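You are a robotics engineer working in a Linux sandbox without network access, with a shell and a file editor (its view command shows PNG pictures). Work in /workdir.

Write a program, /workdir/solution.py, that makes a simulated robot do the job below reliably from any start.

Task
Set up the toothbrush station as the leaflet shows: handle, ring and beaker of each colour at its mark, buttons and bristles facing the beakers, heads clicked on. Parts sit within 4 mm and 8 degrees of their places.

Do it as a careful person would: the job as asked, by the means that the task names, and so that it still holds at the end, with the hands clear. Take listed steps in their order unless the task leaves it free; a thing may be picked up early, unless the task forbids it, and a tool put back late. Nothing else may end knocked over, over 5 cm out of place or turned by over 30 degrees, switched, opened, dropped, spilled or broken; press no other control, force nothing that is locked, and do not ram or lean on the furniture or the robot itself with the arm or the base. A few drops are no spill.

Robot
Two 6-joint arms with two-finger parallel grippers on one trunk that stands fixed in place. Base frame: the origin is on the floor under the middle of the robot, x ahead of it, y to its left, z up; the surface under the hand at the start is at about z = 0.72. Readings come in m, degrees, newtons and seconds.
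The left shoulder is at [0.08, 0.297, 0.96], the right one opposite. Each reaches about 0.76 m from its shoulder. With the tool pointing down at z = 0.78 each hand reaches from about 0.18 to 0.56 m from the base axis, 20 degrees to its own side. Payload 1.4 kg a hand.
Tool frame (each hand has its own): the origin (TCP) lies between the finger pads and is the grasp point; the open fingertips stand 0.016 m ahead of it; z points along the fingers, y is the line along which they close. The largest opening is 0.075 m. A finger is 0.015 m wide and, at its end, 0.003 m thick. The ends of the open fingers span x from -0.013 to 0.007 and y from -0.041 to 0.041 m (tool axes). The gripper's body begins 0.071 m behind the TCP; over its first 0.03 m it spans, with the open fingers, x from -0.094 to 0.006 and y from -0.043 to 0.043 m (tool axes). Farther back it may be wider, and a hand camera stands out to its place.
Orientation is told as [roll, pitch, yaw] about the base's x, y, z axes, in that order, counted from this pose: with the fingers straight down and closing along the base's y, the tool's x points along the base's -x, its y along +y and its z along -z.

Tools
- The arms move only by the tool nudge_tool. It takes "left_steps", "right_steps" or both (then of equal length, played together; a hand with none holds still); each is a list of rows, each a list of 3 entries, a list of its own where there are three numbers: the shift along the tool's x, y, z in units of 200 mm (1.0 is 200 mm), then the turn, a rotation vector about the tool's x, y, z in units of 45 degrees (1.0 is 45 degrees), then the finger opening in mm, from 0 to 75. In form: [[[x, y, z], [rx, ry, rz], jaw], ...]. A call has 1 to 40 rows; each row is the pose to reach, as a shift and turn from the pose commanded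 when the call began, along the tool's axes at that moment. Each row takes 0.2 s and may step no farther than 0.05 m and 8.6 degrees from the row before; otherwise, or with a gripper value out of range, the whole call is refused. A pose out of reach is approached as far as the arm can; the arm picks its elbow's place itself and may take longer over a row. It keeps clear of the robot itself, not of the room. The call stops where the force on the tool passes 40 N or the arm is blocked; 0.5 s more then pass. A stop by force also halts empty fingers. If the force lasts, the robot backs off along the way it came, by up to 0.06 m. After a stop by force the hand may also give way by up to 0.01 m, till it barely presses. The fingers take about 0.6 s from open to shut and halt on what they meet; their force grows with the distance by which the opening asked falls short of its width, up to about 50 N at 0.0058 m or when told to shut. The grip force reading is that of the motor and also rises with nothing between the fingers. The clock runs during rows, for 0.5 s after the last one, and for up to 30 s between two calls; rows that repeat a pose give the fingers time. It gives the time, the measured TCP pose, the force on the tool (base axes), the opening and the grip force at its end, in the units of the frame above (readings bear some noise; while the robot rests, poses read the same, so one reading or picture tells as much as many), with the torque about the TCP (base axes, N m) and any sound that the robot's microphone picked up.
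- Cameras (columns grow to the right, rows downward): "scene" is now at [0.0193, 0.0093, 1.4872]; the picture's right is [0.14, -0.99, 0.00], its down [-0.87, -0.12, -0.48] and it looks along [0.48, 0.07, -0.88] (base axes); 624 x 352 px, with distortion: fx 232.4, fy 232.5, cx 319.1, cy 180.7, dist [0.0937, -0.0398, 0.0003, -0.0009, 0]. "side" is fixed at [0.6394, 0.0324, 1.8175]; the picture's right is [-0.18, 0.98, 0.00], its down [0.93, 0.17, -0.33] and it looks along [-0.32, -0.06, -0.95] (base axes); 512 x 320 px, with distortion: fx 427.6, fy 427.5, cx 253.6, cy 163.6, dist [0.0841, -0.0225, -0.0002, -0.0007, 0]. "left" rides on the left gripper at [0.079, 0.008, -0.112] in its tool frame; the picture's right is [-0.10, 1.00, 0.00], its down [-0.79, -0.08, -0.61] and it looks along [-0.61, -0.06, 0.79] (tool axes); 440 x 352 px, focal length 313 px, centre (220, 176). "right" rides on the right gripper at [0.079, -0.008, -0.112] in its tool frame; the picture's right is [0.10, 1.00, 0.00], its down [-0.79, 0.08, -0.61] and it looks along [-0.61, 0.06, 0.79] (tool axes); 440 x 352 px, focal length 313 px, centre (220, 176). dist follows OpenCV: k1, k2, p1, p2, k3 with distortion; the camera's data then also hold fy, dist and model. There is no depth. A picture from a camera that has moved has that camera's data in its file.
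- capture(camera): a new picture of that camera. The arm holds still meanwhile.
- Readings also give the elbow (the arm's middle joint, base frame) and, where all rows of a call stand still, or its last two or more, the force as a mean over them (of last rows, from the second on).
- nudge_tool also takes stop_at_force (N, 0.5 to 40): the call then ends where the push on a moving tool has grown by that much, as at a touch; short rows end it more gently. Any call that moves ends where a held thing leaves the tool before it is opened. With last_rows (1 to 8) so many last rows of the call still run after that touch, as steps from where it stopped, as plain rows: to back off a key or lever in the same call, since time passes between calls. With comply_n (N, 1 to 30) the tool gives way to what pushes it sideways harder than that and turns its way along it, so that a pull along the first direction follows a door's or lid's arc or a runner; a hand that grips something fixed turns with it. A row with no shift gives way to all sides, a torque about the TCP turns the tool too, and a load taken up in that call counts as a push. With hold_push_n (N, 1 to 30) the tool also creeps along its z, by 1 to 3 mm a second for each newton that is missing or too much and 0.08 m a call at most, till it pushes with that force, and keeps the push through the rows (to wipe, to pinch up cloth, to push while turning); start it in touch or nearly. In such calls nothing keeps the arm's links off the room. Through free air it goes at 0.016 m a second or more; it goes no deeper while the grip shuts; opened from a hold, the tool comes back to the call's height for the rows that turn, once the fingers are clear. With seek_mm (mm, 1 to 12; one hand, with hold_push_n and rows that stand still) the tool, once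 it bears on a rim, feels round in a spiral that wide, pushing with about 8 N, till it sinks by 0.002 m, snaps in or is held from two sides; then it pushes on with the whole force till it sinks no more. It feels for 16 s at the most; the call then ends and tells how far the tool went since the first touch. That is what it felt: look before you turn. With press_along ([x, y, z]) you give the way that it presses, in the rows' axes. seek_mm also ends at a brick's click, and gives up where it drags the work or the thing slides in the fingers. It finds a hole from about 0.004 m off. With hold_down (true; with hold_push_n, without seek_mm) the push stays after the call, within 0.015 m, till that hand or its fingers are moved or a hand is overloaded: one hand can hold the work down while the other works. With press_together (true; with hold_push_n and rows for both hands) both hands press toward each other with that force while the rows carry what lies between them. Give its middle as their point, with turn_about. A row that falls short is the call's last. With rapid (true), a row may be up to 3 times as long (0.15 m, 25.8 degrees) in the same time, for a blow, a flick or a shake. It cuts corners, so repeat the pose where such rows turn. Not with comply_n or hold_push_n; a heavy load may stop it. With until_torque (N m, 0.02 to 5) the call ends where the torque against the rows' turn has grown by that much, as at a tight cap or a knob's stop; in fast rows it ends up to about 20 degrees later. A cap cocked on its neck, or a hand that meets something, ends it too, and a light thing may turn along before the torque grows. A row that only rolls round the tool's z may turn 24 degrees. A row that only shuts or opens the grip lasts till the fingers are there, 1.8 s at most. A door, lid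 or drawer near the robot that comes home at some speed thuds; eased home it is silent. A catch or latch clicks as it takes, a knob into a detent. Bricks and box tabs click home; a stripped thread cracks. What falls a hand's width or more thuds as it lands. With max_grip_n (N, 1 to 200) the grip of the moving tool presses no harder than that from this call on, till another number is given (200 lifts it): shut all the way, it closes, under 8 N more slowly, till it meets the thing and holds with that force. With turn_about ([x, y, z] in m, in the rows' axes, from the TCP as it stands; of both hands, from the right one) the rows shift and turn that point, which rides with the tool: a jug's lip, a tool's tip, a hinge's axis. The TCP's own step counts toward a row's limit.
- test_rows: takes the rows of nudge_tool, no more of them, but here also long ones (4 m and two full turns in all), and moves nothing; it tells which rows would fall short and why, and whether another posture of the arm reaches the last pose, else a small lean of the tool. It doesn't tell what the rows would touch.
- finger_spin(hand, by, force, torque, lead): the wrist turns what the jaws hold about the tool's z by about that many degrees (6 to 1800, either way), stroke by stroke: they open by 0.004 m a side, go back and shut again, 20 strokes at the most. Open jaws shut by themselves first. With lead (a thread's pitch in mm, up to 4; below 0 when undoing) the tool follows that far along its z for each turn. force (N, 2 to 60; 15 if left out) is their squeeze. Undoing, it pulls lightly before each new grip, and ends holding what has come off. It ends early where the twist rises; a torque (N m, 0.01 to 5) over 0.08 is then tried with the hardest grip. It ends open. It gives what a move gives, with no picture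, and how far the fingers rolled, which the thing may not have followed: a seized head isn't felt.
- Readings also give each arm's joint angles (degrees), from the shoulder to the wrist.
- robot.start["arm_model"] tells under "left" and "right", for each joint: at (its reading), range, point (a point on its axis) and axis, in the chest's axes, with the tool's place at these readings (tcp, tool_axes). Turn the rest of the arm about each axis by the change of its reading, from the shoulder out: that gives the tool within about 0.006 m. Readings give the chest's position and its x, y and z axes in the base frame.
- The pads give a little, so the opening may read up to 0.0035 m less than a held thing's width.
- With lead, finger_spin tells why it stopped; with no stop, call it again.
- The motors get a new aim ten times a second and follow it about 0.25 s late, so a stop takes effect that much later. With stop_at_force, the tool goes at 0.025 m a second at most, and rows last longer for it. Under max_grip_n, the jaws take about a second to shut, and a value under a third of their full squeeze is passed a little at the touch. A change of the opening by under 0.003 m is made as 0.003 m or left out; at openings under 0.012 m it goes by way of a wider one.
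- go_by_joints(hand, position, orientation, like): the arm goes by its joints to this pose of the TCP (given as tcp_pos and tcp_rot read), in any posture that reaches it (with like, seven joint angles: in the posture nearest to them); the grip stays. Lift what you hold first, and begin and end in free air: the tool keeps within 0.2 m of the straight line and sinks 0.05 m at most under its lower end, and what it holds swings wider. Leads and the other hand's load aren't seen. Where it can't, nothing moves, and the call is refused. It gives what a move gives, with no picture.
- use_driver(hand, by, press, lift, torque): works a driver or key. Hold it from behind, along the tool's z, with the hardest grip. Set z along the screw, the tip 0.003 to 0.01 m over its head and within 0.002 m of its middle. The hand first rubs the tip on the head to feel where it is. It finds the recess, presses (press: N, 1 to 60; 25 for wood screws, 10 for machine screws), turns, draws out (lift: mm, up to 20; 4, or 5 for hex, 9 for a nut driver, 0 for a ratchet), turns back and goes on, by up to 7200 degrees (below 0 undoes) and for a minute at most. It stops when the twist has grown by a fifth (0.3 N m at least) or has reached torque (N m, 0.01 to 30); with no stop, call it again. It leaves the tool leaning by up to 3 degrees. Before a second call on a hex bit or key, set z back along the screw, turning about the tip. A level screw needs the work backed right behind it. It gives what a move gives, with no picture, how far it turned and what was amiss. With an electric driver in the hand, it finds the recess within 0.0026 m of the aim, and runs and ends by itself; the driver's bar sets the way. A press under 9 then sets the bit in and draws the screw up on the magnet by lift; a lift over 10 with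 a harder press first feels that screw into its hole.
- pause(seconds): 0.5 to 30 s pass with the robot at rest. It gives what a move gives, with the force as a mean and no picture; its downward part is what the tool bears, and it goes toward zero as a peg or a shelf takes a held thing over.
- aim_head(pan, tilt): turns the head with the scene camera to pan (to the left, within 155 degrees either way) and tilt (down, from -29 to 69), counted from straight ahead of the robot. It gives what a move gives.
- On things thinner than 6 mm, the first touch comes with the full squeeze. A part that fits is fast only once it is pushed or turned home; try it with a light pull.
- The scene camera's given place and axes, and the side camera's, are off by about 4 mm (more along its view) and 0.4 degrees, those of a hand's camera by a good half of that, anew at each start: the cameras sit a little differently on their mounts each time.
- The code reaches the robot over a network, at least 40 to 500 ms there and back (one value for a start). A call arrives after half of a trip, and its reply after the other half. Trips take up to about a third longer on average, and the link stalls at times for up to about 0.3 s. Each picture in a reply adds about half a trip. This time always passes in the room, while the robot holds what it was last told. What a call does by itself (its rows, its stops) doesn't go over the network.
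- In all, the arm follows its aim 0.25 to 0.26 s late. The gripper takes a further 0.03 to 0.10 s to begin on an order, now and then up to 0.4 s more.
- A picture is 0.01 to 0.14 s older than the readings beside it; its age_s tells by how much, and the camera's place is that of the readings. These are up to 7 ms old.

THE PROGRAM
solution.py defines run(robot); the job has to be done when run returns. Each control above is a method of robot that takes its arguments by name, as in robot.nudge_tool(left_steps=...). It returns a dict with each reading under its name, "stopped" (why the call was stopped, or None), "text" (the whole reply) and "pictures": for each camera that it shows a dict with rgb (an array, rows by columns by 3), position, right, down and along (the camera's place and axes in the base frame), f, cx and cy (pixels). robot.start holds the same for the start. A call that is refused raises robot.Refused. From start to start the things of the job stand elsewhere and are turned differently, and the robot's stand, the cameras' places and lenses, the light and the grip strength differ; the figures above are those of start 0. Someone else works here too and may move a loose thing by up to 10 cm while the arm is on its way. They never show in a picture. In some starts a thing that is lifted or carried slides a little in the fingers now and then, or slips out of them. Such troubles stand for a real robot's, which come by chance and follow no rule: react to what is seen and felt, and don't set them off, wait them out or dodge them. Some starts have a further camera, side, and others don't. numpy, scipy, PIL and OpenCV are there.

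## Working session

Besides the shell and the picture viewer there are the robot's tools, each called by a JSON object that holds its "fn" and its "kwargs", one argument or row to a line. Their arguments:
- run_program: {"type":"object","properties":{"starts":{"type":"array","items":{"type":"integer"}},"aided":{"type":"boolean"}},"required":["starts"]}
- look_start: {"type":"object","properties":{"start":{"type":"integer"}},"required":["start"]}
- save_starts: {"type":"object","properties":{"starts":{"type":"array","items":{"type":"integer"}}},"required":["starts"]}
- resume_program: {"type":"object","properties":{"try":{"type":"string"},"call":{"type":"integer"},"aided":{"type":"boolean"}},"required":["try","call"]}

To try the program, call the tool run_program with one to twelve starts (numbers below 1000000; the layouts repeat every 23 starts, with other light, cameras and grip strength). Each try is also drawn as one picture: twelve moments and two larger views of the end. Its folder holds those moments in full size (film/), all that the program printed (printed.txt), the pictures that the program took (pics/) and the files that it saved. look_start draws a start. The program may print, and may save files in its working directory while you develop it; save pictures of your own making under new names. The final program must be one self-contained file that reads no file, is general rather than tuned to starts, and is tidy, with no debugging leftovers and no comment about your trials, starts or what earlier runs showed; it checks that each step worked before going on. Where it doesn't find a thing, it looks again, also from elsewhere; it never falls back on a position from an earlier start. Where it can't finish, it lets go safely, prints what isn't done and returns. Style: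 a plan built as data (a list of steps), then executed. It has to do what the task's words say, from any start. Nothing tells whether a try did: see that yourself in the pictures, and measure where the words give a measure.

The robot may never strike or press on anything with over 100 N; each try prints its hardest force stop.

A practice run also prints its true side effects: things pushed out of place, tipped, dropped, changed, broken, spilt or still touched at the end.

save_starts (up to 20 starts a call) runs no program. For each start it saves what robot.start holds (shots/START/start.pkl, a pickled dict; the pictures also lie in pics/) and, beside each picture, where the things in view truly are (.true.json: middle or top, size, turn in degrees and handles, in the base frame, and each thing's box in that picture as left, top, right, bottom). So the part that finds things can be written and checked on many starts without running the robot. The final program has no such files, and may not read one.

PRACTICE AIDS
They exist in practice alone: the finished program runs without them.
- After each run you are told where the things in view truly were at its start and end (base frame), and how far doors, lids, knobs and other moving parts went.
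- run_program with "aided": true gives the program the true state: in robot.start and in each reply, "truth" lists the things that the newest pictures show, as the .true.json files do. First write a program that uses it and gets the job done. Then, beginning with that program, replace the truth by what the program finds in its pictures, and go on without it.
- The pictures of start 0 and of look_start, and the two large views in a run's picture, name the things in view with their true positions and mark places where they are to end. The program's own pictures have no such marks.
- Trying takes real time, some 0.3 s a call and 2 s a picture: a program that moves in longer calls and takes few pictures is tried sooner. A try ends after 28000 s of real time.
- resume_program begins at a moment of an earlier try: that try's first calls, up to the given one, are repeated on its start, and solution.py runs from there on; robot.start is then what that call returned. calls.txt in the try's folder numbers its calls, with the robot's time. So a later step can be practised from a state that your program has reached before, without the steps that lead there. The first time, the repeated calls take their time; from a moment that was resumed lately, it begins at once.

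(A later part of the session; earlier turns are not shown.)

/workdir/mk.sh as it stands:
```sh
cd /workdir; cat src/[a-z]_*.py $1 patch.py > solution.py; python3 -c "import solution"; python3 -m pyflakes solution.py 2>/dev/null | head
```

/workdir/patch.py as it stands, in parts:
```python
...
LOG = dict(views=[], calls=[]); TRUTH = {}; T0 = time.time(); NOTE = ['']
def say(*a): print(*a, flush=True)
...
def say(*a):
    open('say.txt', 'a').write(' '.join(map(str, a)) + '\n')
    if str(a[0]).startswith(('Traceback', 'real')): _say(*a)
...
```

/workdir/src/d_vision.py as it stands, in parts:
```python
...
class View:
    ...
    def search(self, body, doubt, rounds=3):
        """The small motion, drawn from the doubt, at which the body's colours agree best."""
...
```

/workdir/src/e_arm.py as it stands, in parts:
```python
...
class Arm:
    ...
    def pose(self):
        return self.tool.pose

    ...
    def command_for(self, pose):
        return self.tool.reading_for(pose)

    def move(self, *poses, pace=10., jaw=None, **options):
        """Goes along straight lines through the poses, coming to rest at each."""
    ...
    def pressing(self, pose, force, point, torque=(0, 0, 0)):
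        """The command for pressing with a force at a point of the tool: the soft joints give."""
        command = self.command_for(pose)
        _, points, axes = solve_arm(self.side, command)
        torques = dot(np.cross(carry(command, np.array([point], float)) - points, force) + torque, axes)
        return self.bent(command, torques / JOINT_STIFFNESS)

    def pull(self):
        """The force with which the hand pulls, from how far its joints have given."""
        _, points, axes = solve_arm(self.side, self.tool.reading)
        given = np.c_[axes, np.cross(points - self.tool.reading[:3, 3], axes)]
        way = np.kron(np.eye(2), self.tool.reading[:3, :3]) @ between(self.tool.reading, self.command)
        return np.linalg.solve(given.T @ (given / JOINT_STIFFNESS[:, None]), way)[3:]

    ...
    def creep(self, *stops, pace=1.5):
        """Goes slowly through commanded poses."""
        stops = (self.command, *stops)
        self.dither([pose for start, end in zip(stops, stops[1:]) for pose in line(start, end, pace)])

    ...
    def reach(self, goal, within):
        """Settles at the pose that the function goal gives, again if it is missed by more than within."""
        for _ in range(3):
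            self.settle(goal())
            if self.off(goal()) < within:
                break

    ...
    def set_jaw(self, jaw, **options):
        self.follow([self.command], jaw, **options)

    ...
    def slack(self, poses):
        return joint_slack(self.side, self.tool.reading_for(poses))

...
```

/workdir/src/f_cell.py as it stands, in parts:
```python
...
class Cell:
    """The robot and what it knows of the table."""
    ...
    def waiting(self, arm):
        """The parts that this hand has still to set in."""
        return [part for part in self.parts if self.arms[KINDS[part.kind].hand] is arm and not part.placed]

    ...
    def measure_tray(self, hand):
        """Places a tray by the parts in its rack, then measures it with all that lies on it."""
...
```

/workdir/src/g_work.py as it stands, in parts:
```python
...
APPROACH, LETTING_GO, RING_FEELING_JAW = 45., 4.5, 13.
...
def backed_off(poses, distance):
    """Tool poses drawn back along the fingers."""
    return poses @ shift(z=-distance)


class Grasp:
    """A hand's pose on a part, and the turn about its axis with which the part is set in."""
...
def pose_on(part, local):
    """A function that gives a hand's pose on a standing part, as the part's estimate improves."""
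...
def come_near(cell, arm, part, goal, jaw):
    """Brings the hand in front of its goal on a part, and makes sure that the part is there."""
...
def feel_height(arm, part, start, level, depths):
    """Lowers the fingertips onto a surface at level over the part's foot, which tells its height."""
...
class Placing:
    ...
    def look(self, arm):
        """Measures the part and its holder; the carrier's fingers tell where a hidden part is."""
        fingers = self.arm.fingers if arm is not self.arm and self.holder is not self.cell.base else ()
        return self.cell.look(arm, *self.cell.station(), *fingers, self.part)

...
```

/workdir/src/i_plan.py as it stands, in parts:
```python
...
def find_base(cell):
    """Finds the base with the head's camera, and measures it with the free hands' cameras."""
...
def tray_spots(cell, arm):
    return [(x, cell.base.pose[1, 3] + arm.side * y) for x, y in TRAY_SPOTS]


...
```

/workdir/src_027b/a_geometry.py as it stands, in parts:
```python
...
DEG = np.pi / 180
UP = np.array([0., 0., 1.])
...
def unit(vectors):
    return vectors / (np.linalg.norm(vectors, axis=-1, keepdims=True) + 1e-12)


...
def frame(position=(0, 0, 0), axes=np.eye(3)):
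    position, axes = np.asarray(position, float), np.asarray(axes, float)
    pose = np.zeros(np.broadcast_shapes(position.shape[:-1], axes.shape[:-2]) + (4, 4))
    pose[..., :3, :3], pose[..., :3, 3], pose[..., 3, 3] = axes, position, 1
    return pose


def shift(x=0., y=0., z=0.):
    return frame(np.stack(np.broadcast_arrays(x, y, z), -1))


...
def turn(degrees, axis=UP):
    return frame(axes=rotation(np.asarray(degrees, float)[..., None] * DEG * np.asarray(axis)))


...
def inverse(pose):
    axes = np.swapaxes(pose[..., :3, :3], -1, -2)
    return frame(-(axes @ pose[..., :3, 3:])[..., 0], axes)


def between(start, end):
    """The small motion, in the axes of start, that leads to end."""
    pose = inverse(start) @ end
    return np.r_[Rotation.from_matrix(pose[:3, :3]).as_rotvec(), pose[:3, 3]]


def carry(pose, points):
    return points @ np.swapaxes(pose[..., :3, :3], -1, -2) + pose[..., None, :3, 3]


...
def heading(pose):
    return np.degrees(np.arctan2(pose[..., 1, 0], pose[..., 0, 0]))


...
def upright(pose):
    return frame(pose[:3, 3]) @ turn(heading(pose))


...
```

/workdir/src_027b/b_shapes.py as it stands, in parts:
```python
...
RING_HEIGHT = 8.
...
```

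{"fn": "run_program", "kwargs": {
  "starts": [19,203,226,249],
  "aided": true
}}

```text
start 19: the program ran to its end; ended at 94 s after 45 calls; force stops 1, the hardest at 40 N; side effects: none; picture: runs/033_start19/film.png
truly, at the start (base frame, m): toothbrush station base middle [0.423, 0.049, 0.737], turned -71.0 degrees; blue brush handle middle [0.52, 0.334, 0.796], turned -90.0 degrees; blue marker ring middle [0.299, 0.401, 0.729], turned 140.0 degrees; pink brush handle middle [0.52, 0.458, 0.796], turned -90.0 degrees; pink marker ring middle [0.298, 0.311, 0.729], turned -94.0 degrees; green brush handle middle [0.52, 0.272, 0.796], turned -90.0 degrees; green marker ring middle [0.316, 0.494, 0.73], turned 135.0 degrees; yellow brush handle middle [0.52, 0.396, 0.796], turned -90.0 degrees; yellow marker ring middle [0.367, 0.372, 0.729], turned 20.0 degrees; blue rinsing beaker middle [0.435, -0.32, 0.764], turned -90.0 degrees; pink rinsing beaker middle [0.34, -0.21, 0.764], turned -90.0 degrees; green rinsing beaker middle [0.435, -0.21, 0.764], turned -90.0 degrees; yellow rinsing beaker middle [0.34, -0.32, 0.764], turned -90.0 degrees; mint toothpaste dispenser middle [0.528, -0.34, 0.779], turned -90.0 degrees; sand timer middle [0.528, -0.265, 0.766], turned -90.0 degrees; orange toothpaste dispenser middle [0.528, -0.19, 0.779], turned -90.0 degrees
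truly, at the end (base frame, m): toothbrush station base middle [0.423, 0.049, 0.737], turned -71.0 degrees; blue brush handle middle [0.519, 0.334, 0.796], turned -90.0 degrees; blue marker ring middle [0.298, 0.402, 0.729], turned 140.0 degrees; pink brush handle middle [0.52, 0.458, 0.796], turned -90.0 degrees; pink marker ring middle [0.298, 0.312, 0.729], turned -95.0 degrees; green brush handle middle [0.52, 0.272, 0.796], turned -90.0 degrees; green marker ring middle [0.316, 0.494, 0.73], turned 135.0 degrees; yellow brush handle middle [0.52, 0.396, 0.796], turned -90.0 degrees; yellow marker ring middle [0.366, 0.373, 0.729], turned 20.0 degrees; blue rinsing beaker middle [0.435, -0.32, 0.764], turned -90.0 degrees; pink rinsing beaker middle [0.34, -0.21, 0.764], turned -90.0 degrees; green rinsing beaker middle [0.435, -0.21, 0.764], turned -90.0 degrees; yellow rinsing beaker middle [0.34, -0.32, 0.764], turned -90.0 degrees; mint toothpaste dispenser middle [0.528, -0.34, 0.779], turned -90.0 degrees; sand timer middle [0.528, -0.265, 0.766], turned -90.0 degrees; orange toothpaste dispenser middle [0.528, -0.19, 0.779], turned -90.0 degrees
real 102s cpu 6s

start 203: the program ran to its end; ended at 96 s after 46 calls; force stops 0; side effects: none; picture: runs/033_start203/film.png
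truly, at the start (base frame, m): toothbrush station base middle [0.423, 0.049, 0.737], turned -71.0 degrees; blue brush handle middle [0.52, 0.334, 0.796], turned -90.0 degrees; blue marker ring middle [0.299, 0.401, 0.729], turned 140.0 degrees; pink brush handle middle [0.52, 0.458, 0.796], turned -90.0 degrees; pink marker ring middle [0.298, 0.311, 0.729], turned -94.0 degrees; green brush handle middle [0.52, 0.272, 0.796], turned -90.0 degrees; green marker ring middle [0.316, 0.494, 0.73], turned 135.0 degrees; yellow brush handle middle [0.52, 0.396, 0.796], turned -90.0 degrees; yellow marker ring middle [0.367, 0.372, 0.729], turned 20.0 degrees; blue rinsing beaker middle [0.435, -0.32, 0.764], turned -90.0 degrees; pink rinsing beaker middle [0.34, -0.21, 0.764], turned -90.0 degrees; green rinsing beaker middle [0.435, -0.21, 0.764], turned -90.0 degrees; yellow rinsing beaker middle [0.34, -0.32, 0.764], turned -90.0 degrees; mint toothpaste dispenser middle [0.528, -0.34, 0.779], turned -90.0 degrees; sand timer middle [0.528, -0.265, 0.766], turned -90.0 degrees; orange toothpaste dispenser middle [0.528, -0.19, 0.779], turned -90.0 degrees
truly, at the end (base frame, m): toothbrush station base middle [0.423, 0.049, 0.737], turned -71.0 degrees; blue brush handle middle [0.52, 0.334, 0.796], turned -90.0 degrees; blue marker ring middle [0.298, 0.399, 0.729], turned 141.0 degrees; pink brush handle middle [0.519, 0.458, 0.796], turned -90.0 degrees; pink marker ring middle [0.298, 0.309, 0.729], turned -94.0 degrees; green brush handle middle [0.52, 0.272, 0.796], turned -90.0 degrees; green marker ring middle [0.315, 0.492, 0.73], turned 135.0 degrees; yellow brush handle middle [0.519, 0.396, 0.796], turned -90.0 degrees; yellow marker ring middle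 [0.366, 0.371, 0.729], turned 20.0 degrees; blue rinsing beaker middle [0.435, -0.32, 0.764], turned -90.0 degrees; pink rinsing beaker middle [0.34, -0.21, 0.764], turned -90.0 degrees; green rinsing beaker middle [0.435, -0.21, 0.764], turned -90.0 degrees; yellow rinsing beaker middle [0.34, -0.32, 0.764], turned -90.0 degrees; mint toothpaste dispenser middle [0.528, -0.34, 0.779], turned -90.0 degrees; sand timer middle [0.528, -0.265, 0.766], turned -90.0 degrees; orange toothpaste dispenser middle [0.528, -0.19, 0.779], turned -90.0 degrees
real 99s cpu 5s

start 226: the program ran to its end; ended at 101 s after 44 calls; force stops 0; side effects: none; picture: runs/033_start226/film.png
truly, at the start (base frame, m): toothbrush station base middle [0.423, 0.049, 0.737], turned -71.0 degrees; blue brush handle middle [0.52, 0.334, 0.796], turned -90.0 degrees; blue marker ring middle [0.299, 0.401, 0.729], turned 140.0 degrees; pink brush handle middle [0.52, 0.458, 0.796], turned -90.0 degrees; pink marker ring middle [0.298, 0.311, 0.729], turned -94.0 degrees; green brush handle middle [0.52, 0.272, 0.796], turned -90.0 degrees; green marker ring middle [0.316, 0.494, 0.73], turned 135.0 degrees; yellow brush handle middle [0.52, 0.396, 0.796], turned -90.0 degrees; yellow marker ring middle [0.367, 0.372, 0.729], turned 20.0 degrees; blue rinsing beaker middle [0.435, -0.32, 0.764], turned -90.0 degrees; pink rinsing beaker middle [0.34, -0.21, 0.764], turned -90.0 degrees; green rinsing beaker middle [0.435, -0.21, 0.764], turned -90.0 degrees; yellow rinsing beaker middle [0.34, -0.32, 0.764], turned -90.0 degrees; mint toothpaste dispenser middle [0.528, -0.34, 0.779], turned -90.0 degrees; sand timer middle [0.528, -0.265, 0.766], turned -90.0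 degrees; orange toothpaste dispenser middle [0.528, -0.19, 0.779], turned -90.0 degrees
truly, at the end (base frame, m): toothbrush station base middle [0.423, 0.049, 0.737], turned -71.0 degrees; blue brush handle middle [0.519, 0.334, 0.796], turned -89.0 degrees; blue marker ring middle [0.297, 0.399, 0.729], turned 141.0 degrees; pink brush handle middle [0.517, 0.458, 0.796], turned -90.0 degrees; pink marker ring middle [0.297, 0.309, 0.729], turned -94.0 degrees; green brush handle middle [0.519, 0.272, 0.796], turned -89.0 degrees; green marker ring middle [0.313, 0.492, 0.73], turned 135.0 degrees; yellow brush handle middle [0.518, 0.396, 0.796], turned -90.0 degrees; yellow marker ring middle [0.365, 0.371, 0.729], turned 20.0 degrees; blue rinsing beaker middle [0.435, -0.32, 0.764], turned -90.0 degrees; pink rinsing beaker middle [0.34, -0.21, 0.764], turned -90.0 degrees; green rinsing beaker middle [0.435, -0.21, 0.764], turned -90.0 degrees; yellow rinsing beaker middle [0.34, -0.32, 0.764], turned -90.0 degrees; mint toothpaste dispenser middle [0.528, -0.34, 0.779], turned -90.0 degrees; sand timer middle [0.528, -0.265, 0.766], turned -90.0 degrees; orange toothpaste dispenser middle [0.528, -0.19, 0.779], turned -90.0 degrees
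real 121s cpu 7s

start 249: the program ran to its end; ended at 65 s after 34 calls; force stops 0; side effects: none; picture: runs/033_start249/film.png
truly, at the start (base frame, m): toothbrush station base middle [0.423, 0.049, 0.737], turned -71.0 degrees; blue brush handle middle [0.52, 0.334, 0.796], turned -90.0 degrees; blue marker ring middle [0.299, 0.401, 0.729], turned 140.0 degrees; pink brush handle middle [0.52, 0.458, 0.796], turned -90.0 degrees; pink marker ring middle [0.298, 0.311, 0.729], turned -94.0 degrees; green brush handle middle [0.52, 0.272, 0.796], turned -90.0 degrees; green marker ring middle [0.316, 0.494, 0.73], turned 135.0 degrees; yellow brush handle middle [0.52, 0.396, 0.796], turned -90.0 degrees; yellow marker ring middle [0.367, 0.372, 0.729], turned 20.0 degrees; blue rinsing beaker middle [0.435, -0.32, 0.764], turned -90.0 degrees; pink rinsing beaker middle [0.34, -0.21, 0.764], turned -90.0 degrees; green rinsing beaker middle [0.435, -0.21, 0.764], turned -90.0 degrees; yellow rinsing beaker middle [0.34, -0.32, 0.764], turned -90.0 degrees; mint toothpaste dispenser middle [0.528, -0.34, 0.779], turned -90.0 degrees; sand timer middle [0.528, -0.265, 0.766], turned -90.0 degrees; orange toothpaste dispenser middle [0.528, -0.19, 0.779], turned -90.0 degrees
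truly, at the end (base frame, m): toothbrush station base middle [0.423, 0.049, 0.737], turned -71.0 degrees; blue brush handle middle [0.52, 0.334, 0.796], turned -90.0 degrees; blue marker ring middle [0.299, 0.401, 0.729], turned 140.0 degrees; pink brush handle middle [0.52, 0.458, 0.796], turned -90.0 degrees; pink marker ring middle [0.298, 0.311, 0.729], turned -94.0 degrees; green brush handle middle [0.52, 0.272, 0.796], turned -90.0 degrees; green marker ring middle [0.316, 0.494, 0.73], turned 135.0 degrees; yellow brush handle middle [0.52, 0.396, 0.796], turned -90.0 degrees; yellow marker ring middle [0.367, 0.372, 0.729], turned 20.0 degrees; blue rinsing beaker middle [0.435, -0.32, 0.764], turned -90.0 degrees; pink rinsing beaker middle [0.34, -0.21, 0.764], turned -90.0 degrees; green rinsing beaker middle [0.435, -0.21, 0.764], turned -90.0 degrees; yellow rinsing beaker middle [0.34, -0.32, 0.764], turned -90.0 degrees; mint toothpaste dispenser middle [0.528, -0.34, 0.779], turned -90.0 degrees; sand timer middle [0.528, -0.265, 0.766], turned -90.0 degrees; orange toothpaste dispenser middle [0.528, -0.19, 0.779], turned -90.0 degrees
real 63s cpu 7s
```

```bash
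cd /workdir; for k in 19 203 226 249; do echo "== $k"; sed -n '/^tray/,$p' runs/033_start$k/say.txt | cut -c1-190; done
```

```text
== 19
tray [423.4 374.5 717.7] -89.29880449105667
   grasp 3 20 90.56678700433648 0.0
 #22 v8 L: left tray MISS n175 0.59 x3/n172 0.60 x2 d2.6; green ring n32 0.97 x1 d2.1
   felt 3.4 lag 7.9
 #28 v9 L: green ring n37 0.97 x0 d0.2
   miss [ 0.7  1.  -0.2] width 18.2 18.2
   side [ 0. -1. -0.]
   pull [-0.9 -0.9  4. ] rise [-0.7 -0.6  3.5] w 18.2
   out 13 8 [ 7.6  0.1 -0.1 -1.7  0.1 -1.7] [-0.4 -3.2 -4.8] 18.2 [-0.75, 0.04, -0.01]
   out 13 16 [15.8  0.1  0.2 -1.9  0.8 -0.8] [ 0.5 -2.5 -5.1] 18.5 [-0.57, 0.07, 0.01]
   #39 STOPPED stopped in row 5 (left hand): the force on the tool passed its limit at 40 N (the readings are from after the stop); the commanded pose is now the measured one
! the green ring slipped out of the fingers
   vantage [8 340 55 0] [16 340 65 0] [16 340 45 0]
 #45 v10 L: base MISS n128 0.59 x0/n97 0.64 x1 d9.1; left tray n135 0.93 x2 d1.3
tray [423.6 374.7 717.3] -89.27417925594642
real 102s cpu 6s
== 203
tray [425.6 369.7 717.7] -89.49880382547374
   grasp 3 20 86.86170294787028 0.0
 #22 v8 L: left tray n172 0.84 x3 d2.8; green ring n33 0.94 x0 d0.1
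   felt 2.8 lag 7.3
 #28 v9 L: green ring n37 0.97 x1 d0.9
   miss [-1.6  1.4 -1.2] width 18.2 18.2
   side [-0. -1. -0.]
   pull [-0.2 -1.1  3.6] rise [-1.2 -0.3  3.7] w 18.2
   out 17 10 [-9.7  1.  -0.1 -3.3 -1.7 -1.8] [ 0.   2.6 -2.9] 18.2 [0.58, 0.07, 0.05]
   #40 STOPPED stopped in row 14 (left hand): the held thing left the tool; the commanded pose is now the measured one
! the green ring slipped out of the fingers
   vantage [8 340 55 0] [16 340 65 0] [16 340 45 0]
 #46 v10 L: base n164 0.64 x1/n130 0.56 x1 d8.6; left tray n132 0.90 x5 d1.3
tray [425.4 370.  718.2] -89.50828379137
real 99s cpu 5s
== 226
tray [427.6 371.7 716.5] -89.35658056472954
   grasp 3 28 145.00639715792448 300.0
 #22 v8 L: left tray n116 0.87 x2 d3.0; green ring n31 1.00 x1 d0.9
   felt 2.5 lag 7.0
 #28 v9 L: green ring n38 1.00 x1 d0.6
   miss [-0.7  0.1 -0.2] width 18.0 18.2
   side [ 0.8 -0.6  0. ]
   pull [-0.2 -0.   4.4] rise [-2.  -2.6  3.3] w 18.0
   out 15 8 [ 4.4  6.8  0.  -4.6 -2.3 -1. ] [-0.4 -1.6 -5.7] 18.0 [-0.31, -0.21, 0.05]
   #38 STOPPED stopped in row 12 (left hand): the held thing left the tool; the commanded pose is now the measured one
! the green ring slipped out of the fingers
   vantage [8 340 55 0] [16 340 45 0] [16 340 65 0]
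 #44 v10 L: base MISS n125 0.56 x0/n94 0.62 x1 d9.4; left tray n136 0.93 x5 d2.2
tray [427.5 371.3 716.8] -89.27730733544547
real 121s cpu 7s
== 249
tray [423.8 372.9 717.7] -89.62287660257508
   grasp 3 20 415.1755989254673 30.0
 #22 v8 L: base n142 0.73 x0 d0.8; left tray n213 0.51 x4/n201 0.79 x6 d9.2; green ring n35 0.71 x2 d2.5
   felt 2.0 lag 6.5
 #28 v9 L: base n112 0.73 x1 d0.9; green ring n41 0.83 x1 d0.6
! there is too little room at the green ring
   vantage [8 340 55 0] [16 340 65 0] [16 340 45 0]
 #34 v10 L: base n183 0.69 x1/n165 0.51 x1 d8.0; left tray MISS n133 0.23 x1/n127 0.92 x3 d10.0
tray [424.7 362.6 716.8] -89.20166087851439
real 63s cpu 7s
```

```bash
cd /workdir && cat > exp34.py <<'E'
KS = {230.9: 19, 249.9: 203, 234.5: 226, 267.1: 249}
def run(robot):
    K = KS[min(KS, key=lambda f: abs(f - robot.start['pictures']['scene']['f']))]
    VAR = {19: 0, 203: 1, 226: 2, 249: 3}[K]
    cell = Cell(robot)
    say('variant', K, VAR)
    find_base(cell)
    arm = cell.arms[0]
    cell.search(arm, cell.waiting(arm), tray_spots(cell, arm)); cell.measure_tray(0)
    part, tray = cell.part('ring', 'green'), cell.trays[0]
    say('tray', tray.pose[:3, 3], heading(tray.pose))
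    tilt = (4, 12, 12, 20)[VAR]
    for yaw in (90, -90):
        grasp = Grasp(part, 4.2, tilt, yaw + heading(tray.pose) + 90 - heading(upright(part.pose)))
        s = arm.slack(upright(part.pose) @ grasp.local)
        say('slack', yaw, s)
        if s > 5: break
    goal = pose_on(part, grasp.local)
    come_near(cell, arm, part, goal, 30.)
    arm.move(shift(z=20) @ goal(), pace=8, jaw=RING_FEELING_JAW)
    feel_height(arm, part, shift(z=13) @ goal(), RING_HEIGHT, (4.5,))
    arm.set_jaw(30); cell.look(arm, part); arm.set_jaw(24)
    arm.reach(lambda: shift(z=10) @ goal(), .8)
    arm.creep(arm.command_for(shift(z=-3) @ goal()), pace=2.5)
    say('   miss', between(goal(), arm.pose)[3:])
    arm.set_jaw(0, max_grip_n=200)
    cell.look(arm)
    start, foot = arm.pose, part.pose[:3, 3]
    side = unit(start[:3, 1] * [1, 1, 0]); side *= np.sign(side[0])
    say('   side', side, arm.width)
    for sign, amp, down in [(1, 10, 6), (-1, 10, 6), (1, 16, 6), (-1, 16, 6)][VAR % 2:]:
        pivot = frame(foot + sign * 10 * side + 4 * UP)
        axis = np.cross(UP, sign * side)
        path = pivot @ turn(np.arange(0, amp + 1, 2), axis) @ inverse(pivot) @ start
        point = carry(inverse(start), pivot[None, :3, 3])[0]
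        arm.creep(arm.pressing(start, -down * UP, point), pace=6)
        for chunk in np.array_split(np.arange(len(path)), 3):
            arm.creep(*[arm.pressing(path[k], -down * UP, point, min(k / 3, 1) * 500 * axis) for k in chunk], pace=6)
            say('   out', 2 * chunk[-1], between(pivot, arm.pose @ inverse(start) @ pivot) / ([DEG] * 3 + [1] * 3), arm.pull(), round(arm.width, 1), LOG['calls'][-1][3][arm.name + '_torque'])
        cell.look(arm)
        arm.creep(arm.command_for(path[-1]), pace=6)
        arm.creep(*[arm.command_for(pose) for pose in path[::-1]], pace=8)
        say('   back', between(pivot, arm.pose @ inverse(start) @ pivot) / ([DEG] * 3 + [1] * 3), arm.pull(), arm.width)
        if arm.width < 10: break
        arm.creep(arm.command_for(shift(z=7) @ start))
        say('   pull', arm.pull(), 'rise', (arm.pose - start)[:3, 3], 'w', arm.width)
        if arm.pull()[2] < 1.8: break
        arm.creep(arm.command_for(shift(z=-2) @ start)); arm.set_jaw(24); arm.creep(arm.command_for(shift(z=-3) @ start)); arm.set_jaw(0)
    arm.set_jaw(40); arm.move(backed_off(arm.pose, 40)); cell.look(arm, part)
E
sh mk.sh exp34.py
```

```text
(no output)
```

{"fn": "run_program", "kwargs": {
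  "starts": [19,203,226,249],
  "aided": true
}}

```text
start 19: the program ran to its end; ended at 92 s after 44 calls; force stops 0; side effects: none; picture: runs/034_start19/film.png
truly, at the start (base frame, m): toothbrush station base middle [0.423, 0.049, 0.737], turned -71.0 degrees; blue brush handle middle [0.52, 0.334, 0.796], turned -90.0 degrees; blue marker ring middle [0.299, 0.401, 0.729], turned 140.0 degrees; pink brush handle middle [0.52, 0.458, 0.796], turned -90.0 degrees; pink marker ring middle [0.298, 0.311, 0.729], turned -94.0 degrees; green brush handle middle [0.52, 0.272, 0.796], turned -90.0 degrees; green marker ring middle [0.316, 0.494, 0.73], turned 135.0 degrees; yellow brush handle middle [0.52, 0.396, 0.796], turned -90.0 degrees; yellow marker ring middle [0.367, 0.372, 0.729], turned 20.0 degrees; blue rinsing beaker middle [0.435, -0.32, 0.764], turned -90.0 degrees; pink rinsing beaker middle [0.34, -0.21, 0.764], turned -90.0 degrees; green rinsing beaker middle [0.435, -0.21, 0.764], turned -90.0 degrees; yellow rinsing beaker middle [0.34, -0.32, 0.764], turned -90.0 degrees; mint toothpaste dispenser middle [0.528, -0.34, 0.779], turned -90.0 degrees; sand timer middle [0.528, -0.265, 0.766], turned -90.0 degrees; orange toothpaste dispenser middle [0.528, -0.19, 0.779], turned -90.0 degrees
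truly, at the end (base frame, m): toothbrush station base middle [0.423, 0.049, 0.737], turned -71.0 degrees; blue brush handle middle [0.519, 0.334, 0.796], turned -90.0 degrees; blue marker ring middle [0.298, 0.4, 0.729], turned 141.0 degrees; pink brush handle middle [0.519, 0.458, 0.796], turned -90.0 degrees; pink marker ring middle [0.298, 0.31, 0.729], turned -94.0 degrees; green brush handle middle [0.52, 0.272, 0.796], turned -90.0 degrees; green marker ring middle [0.314, 0.493, 0.73], turned 135.0 degrees; yellow brush handle middle [0.519, 0.396, 0.796], turned -90.0 degrees; yellow marker ring middle [0.366, 0.372, 0.729], turned 20.0 degrees; blue rinsing beaker middle [0.435, -0.32, 0.764], turned -90.0 degrees; pink rinsing beaker middle [0.34, -0.21, 0.764], turned -90.0 degrees; green rinsing beaker middle [0.435, -0.21, 0.764], turned -90.0 degrees; yellow rinsing beaker middle [0.34, -0.32, 0.764], turned -90.0 degrees; mint toothpaste dispenser middle [0.528, -0.34, 0.779], turned -90.0 degrees; sand timer middle [0.528, -0.265, 0.766], turned -90.0 degrees; orange toothpaste dispenser middle [0.528, -0.19, 0.779], turned -90.0 degrees
real 121s cpu 6s

start 203: the program ran to its end; ended at 88 s after 44 calls; force stops 0; side effects: none; picture: runs/034_start203/film.png
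truly, at the start (base frame, m): toothbrush station base middle [0.423, 0.049, 0.737], turned -71.0 degrees; blue brush handle middle [0.52, 0.334, 0.796], turned -90.0 degrees; blue marker ring middle [0.299, 0.401, 0.729], turned 140.0 degrees; pink brush handle middle [0.52, 0.458, 0.796], turned -90.0 degrees; pink marker ring middle [0.298, 0.311, 0.729], turned -94.0 degrees; green brush handle middle [0.52, 0.272, 0.796], turned -90.0 degrees; green marker ring middle [0.316, 0.494, 0.73], turned 135.0 degrees; yellow brush handle middle [0.52, 0.396, 0.796], turned -90.0 degrees; yellow marker ring middle [0.367, 0.372, 0.729], turned 20.0 degrees; blue rinsing beaker middle [0.435, -0.32, 0.764], turned -90.0 degrees; pink rinsing beaker middle [0.34, -0.21, 0.764], turned -90.0 degrees; green rinsing beaker middle [0.435, -0.21, 0.764], turned -90.0 degrees; yellow rinsing beaker middle [0.34, -0.32, 0.764], turned -90.0 degrees; mint toothpaste dispenser middle [0.528, -0.34, 0.779], turned -90.0 degrees; sand timer middle [0.528, -0.265, 0.766], turned -90.0 degrees; orange toothpaste dispenser middle [0.528, -0.19, 0.779], turned -90.0 degrees
truly, at the end (base frame, m): toothbrush station base middle [0.423, 0.049, 0.737], turned -71.0 degrees; blue brush handle middle [0.52, 0.334, 0.796], turned -90.0 degrees; blue marker ring middle [0.299, 0.401, 0.729], turned 140.0 degrees; pink brush handle middle [0.52, 0.458, 0.796], turned -90.0 degrees; pink marker ring middle [0.299, 0.311, 0.729], turned -94.0 degrees; green brush handle middle [0.52, 0.272, 0.796], turned -90.0 degrees; green marker ring middle [0.316, 0.494, 0.73], turned 135.0 degrees; yellow brush handle middle [0.52, 0.396, 0.796], turned -90.0 degrees; yellow marker ring middle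 [0.367, 0.372, 0.729], turned 20.0 degrees; blue rinsing beaker middle [0.435, -0.32, 0.764], turned -90.0 degrees; pink rinsing beaker middle [0.34, -0.21, 0.764], turned -90.0 degrees; green rinsing beaker middle [0.435, -0.21, 0.764], turned -90.0 degrees; yellow rinsing beaker middle [0.34, -0.32, 0.764], turned -90.0 degrees; mint toothpaste dispenser middle [0.528, -0.34, 0.779], turned -90.0 degrees; sand timer middle [0.528, -0.265, 0.766], turned -90.0 degrees; orange toothpaste dispenser middle [0.528, -0.19, 0.779], turned -90.0 degrees
real 116s cpu 6s

start 226: the program ran to its end; ended at 100 s after 44 calls; force stops 0; side effects: none; picture: runs/034_start226/film.png
truly, at the start (base frame, m): toothbrush station base middle [0.423, 0.049, 0.737], turned -71.0 degrees; blue brush handle middle [0.52, 0.334, 0.796], turned -90.0 degrees; blue marker ring middle [0.299, 0.401, 0.729], turned 140.0 degrees; pink brush handle middle [0.52, 0.458, 0.796], turned -90.0 degrees; pink marker ring middle [0.298, 0.311, 0.729], turned -94.0 degrees; green brush handle middle [0.52, 0.272, 0.796], turned -90.0 degrees; green marker ring middle [0.316, 0.494, 0.73], turned 135.0 degrees; yellow brush handle middle [0.52, 0.396, 0.796], turned -90.0 degrees; yellow marker ring middle [0.367, 0.372, 0.729], turned 20.0 degrees; blue rinsing beaker middle [0.435, -0.32, 0.764], turned -90.0 degrees; pink rinsing beaker middle [0.34, -0.21, 0.764], turned -90.0 degrees; green rinsing beaker middle [0.435, -0.21, 0.764], turned -90.0 degrees; yellow rinsing beaker middle [0.34, -0.32, 0.764], turned -90.0 degrees; mint toothpaste dispenser middle [0.528, -0.34, 0.779], turned -90.0 degrees; sand timer middle [0.528, -0.265, 0.766], turned -90.0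 degrees; orange toothpaste dispenser middle [0.528, -0.19, 0.779], turned -90.0 degrees
truly, at the end (base frame, m): toothbrush station base middle [0.423, 0.049, 0.737], turned -71.0 degrees; blue brush handle middle [0.52, 0.334, 0.796], turned -90.0 degrees; blue marker ring middle [0.298, 0.401, 0.729], turned 141.0 degrees; pink brush handle middle [0.519, 0.458, 0.796], turned -90.0 degrees; pink marker ring middle [0.298, 0.311, 0.729], turned -94.0 degrees; green brush handle middle [0.52, 0.272, 0.796], turned -90.0 degrees; green marker ring middle [0.315, 0.493, 0.73], turned 135.0 degrees; yellow brush handle middle [0.519, 0.396, 0.796], turned -90.0 degrees; yellow marker ring middle [0.366, 0.372, 0.729], turned 20.0 degrees; blue rinsing beaker middle [0.435, -0.32, 0.764], turned -90.0 degrees; pink rinsing beaker middle [0.34, -0.21, 0.764], turned -90.0 degrees; green rinsing beaker middle [0.435, -0.21, 0.764], turned -90.0 degrees; yellow rinsing beaker middle [0.34, -0.32, 0.764], turned -90.0 degrees; mint toothpaste dispenser middle [0.528, -0.34, 0.779], turned -90.0 degrees; sand timer middle [0.528, -0.265, 0.766], turned -90.0 degrees; orange toothpaste dispenser middle [0.528, -0.19, 0.779], turned -90.0 degrees
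real 130s cpu 6s

start 249: the program ran to its end; ended at 87 s after 45 calls; force stops 0; side effects: none; picture: runs/034_start249/film.png
truly, at the start (base frame, m): toothbrush station base middle [0.423, 0.049, 0.737], turned -71.0 degrees; blue brush handle middle [0.52, 0.334, 0.796], turned -90.0 degrees; blue marker ring middle [0.299, 0.401, 0.729], turned 140.0 degrees; pink brush handle middle [0.52, 0.458, 0.796], turned -90.0 degrees; pink marker ring middle [0.298, 0.311, 0.729], turned -94.0 degrees; green brush handle middle [0.52, 0.272, 0.796], turned -90.0 degrees; green marker ring middle [0.316, 0.494, 0.73], turned 135.0 degrees; yellow brush handle middle [0.52, 0.396, 0.796], turned -90.0 degrees; yellow marker ring middle [0.367, 0.372, 0.729], turned 20.0 degrees; blue rinsing beaker middle [0.435, -0.32, 0.764], turned -90.0 degrees; pink rinsing beaker middle [0.34, -0.21, 0.764], turned -90.0 degrees; green rinsing beaker middle [0.435, -0.21, 0.764], turned -90.0 degrees; yellow rinsing beaker middle [0.34, -0.32, 0.764], turned -90.0 degrees; mint toothpaste dispenser middle [0.528, -0.34, 0.779], turned -90.0 degrees; sand timer middle [0.528, -0.265, 0.766], turned -90.0 degrees; orange toothpaste dispenser middle [0.528, -0.19, 0.779], turned -90.0 degrees
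truly, at the end (base frame, m): toothbrush station base middle [0.423, 0.049, 0.737], turned -71.0 degrees; blue brush handle middle [0.521, 0.334, 0.796], turned -90.0 degrees; blue marker ring middle [0.3, 0.402, 0.729], turned 140.0 degrees; pink brush handle middle [0.521, 0.458, 0.796], turned -90.0 degrees; pink marker ring middle [0.299, 0.312, 0.729], turned -95.0 degrees; green brush handle middle [0.52, 0.272, 0.796], turned -90.0 degrees; green marker ring middle [0.318, 0.494, 0.73], turned 135.0 degrees; yellow brush handle middle [0.521, 0.396, 0.796], turned -90.0 degrees; yellow marker ring middle [0.368, 0.373, 0.729], turned 19.0 degrees; blue rinsing beaker middle [0.435, -0.32, 0.764], turned -90.0 degrees; pink rinsing beaker middle [0.34, -0.21, 0.764], turned -90.0 degrees; green rinsing beaker middle [0.435, -0.21, 0.764], turned -90.0 degrees; yellow rinsing beaker middle [0.34, -0.32, 0.764], turned -90.0 degrees; mint toothpaste dispenser middle [0.528, -0.34, 0.779], turned -90.0 degrees; sand timer middle [0.528, -0.265, 0.766], turned -90.0 degrees; orange toothpaste dispenser middle [0.528, -0.19, 0.779], turned -90.0 degrees
real 121s cpu 7s
```

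```bash
cd /workdir; for k in 19 203 226 249; do echo "== $k"; sed -n '/^tray/,$p' runs/034_start$k/say.txt | cut -c1-190; done
```

```text
== 19
tray [424.  374.8 717.8] -89.28889311162882
slack 90 55.73843331748682
 #22 v8 L: left tray n118 0.94 x6 d4.0; green ring n35 0.97 x0 d0.9
   felt 3.4 lag 7.9
 #28 v9 L: green ring n40 1.00 x2 d1.1
   miss [-2.1 -1.7 -1.9]
 #34 v10 L: 
   side [1. 0. 0.] 17.8
   out 2 [ 0.   2.  -0.2 -1.1 -0.5 -0.6] [ 1.6  1.2 -5.5] 17.8 [-0.02, -0.19, 0.01]
   #37 STOPPED stopped in row 11 (left hand): the held thing left the tool; the commanded pose is now the measured one
   out 6 [ 0.4  5.4 -0.1  3.4  2.9  2.8] [0. 0. 0.] 0.0 [-0.03, -0.07, 0.02]
   out 10 [ 0.5 10.6  0.2 -1.4  2.6  0.3] [-2.1 -1.6 -5.6] 0.0 [-0.08, -0.04, 0.02]
 #39 v11 L: 
   back [ 0.2 -0.1 -0.1  1.2  2.6  2.5] [-1.9 -2.7 -1.4] 0.0
 #44 v12 L: green ring n37 0.95 x4 d1.8
real 121s cpu 6s
== 203
tray [426.7 367.9 717.5] -89.8313038041926
slack 90 49.55614635133773
 #22 v8 L: left tray n121 0.93 x6 d4.2; green ring n35 0.97 x1 d0.9
   felt 1.8 lag 6.3
 #28 v9 L: green ring n41 1.00 x1 d0.8
   miss [-1.5 -0.6 -1.8]
 #34 v10 L: 
   side [1. 0. 0.] 17.8
   out 2 [ 0.2 -1.7  0.1 -0.8  0.4 -0.3] [-0.7 -0.1 -5.5] 17.8 [-0.01, 0.17, 0.0]
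   #37 STOPPED stopped in row 8 (left hand): the held thing left the tool; the commanded pose is now the measured one
   out 6 [-0.1 -6.6  0.1 -0.3 -0.9  1. ] [-0.  0.  0.] 0.0 [0.02, 0.03, 0.02]
   out 10 [ -0.6 -10.7   0.3   1.4  -1.9  -1. ] [ 0.8 -0.2 -4.3] 0.0 [0.02, 0.04, 0.0]
 #39 v11 L: 
   back [-0.1 -0.5 -0.   0.8  0.2  1.6] [ 2.3  0.6 -1.6] 0.0
 #44 v12 L: green ring n36 0.97 x1 d0.7
real 116s cpu 6s
== 226
tray [427.5 371.9 716.5] -89.19590766432468
slack 90 49.4459387765322
 #22 v8 L: left tray n118 0.95 x6 d3.9; green ring n36 0.97 x1 d1.5
   felt 2.9 lag 7.4
 #28 v9 L: green ring n43 0.98 x3 d1.2
   miss [-1.7 -1.  -1.9]
 #34 v10 L: 
   side [ 1.  0. -0.] 17.7
   out 2 [-0.2  2.  -0.  -1.4 -0.6 -0.5] [ 1.3  0.2 -5.3] 17.7 [-0.02, -0.15, -0.02]
   #37 STOPPED stopped in row 8 (left hand): the held thing left the tool; the commanded pose is now the measured one
   out 6 [ 0.1  6.5 -0.2 -2.6 -0.1  0.9] [ 0. -0. -0.] 0.0 [0.03, -0.04, -0.03]
   out 10 [-0.2 11.8 -0.4 -6.9 -0.2 -0.6] [-3.5 -3.  -4.8] 0.0 [-0.03, -0.04, 0.0]
 #39 v11 L: 
   back [ 0.2  0.8 -0.2 -3.2 -0.3  1.3] [ 0.5  0.7 -1.8] 0.0
 #44 v12 L: green ring n37 0.97 x1 d0.9
real 130s cpu 6s
== 249
tray [425.8 374.9 717.4] -89.36514080188901
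slack 90 43.940467819579396
 #22 v8 L: left tray n122 0.94 x7 d4.5; green ring n35 0.97 x2 d0.9
   felt 1.9 lag 6.4
 #28 v9 L: green ring n41 1.00 x2 d1.2
   miss [-2.4 -2.3 -1.7]
 #35 v10 L: 
   side [ 1.  0. -0.] 17.8
   out 2 [ 0.1 -1.9 -0.1 -0.4 -0.4 -0.4] [ 0.4  0.3 -5.2] 17.8 [-0.02, 0.16, -0.01]
   #38 STOPPED stopped in row 8 (left hand): the held thing left the tool; the commanded pose is now the measured one
   out 6 [-0.5 -5.5  0.4 -3.1 -1.4  2.2] [ 0. -0.  0.] 0.0 [0.03, 0.07, -0.04]
   out 10 [ -0.5 -11.5   0.7   3.   -1.7  -2.5] [ 2.3  0.4 -1.2] 0.0 [0.03, 0.06, 0.0]
 #40 v11 L: 
   back [ 0.1 -0.6  0.1  1.  -0.8  0.2] [ 3.9  2.7 -0.6] 0.0
 #45 v12 L: green ring n36 0.97 x6 d2.3
real 121s cpu 7s
```

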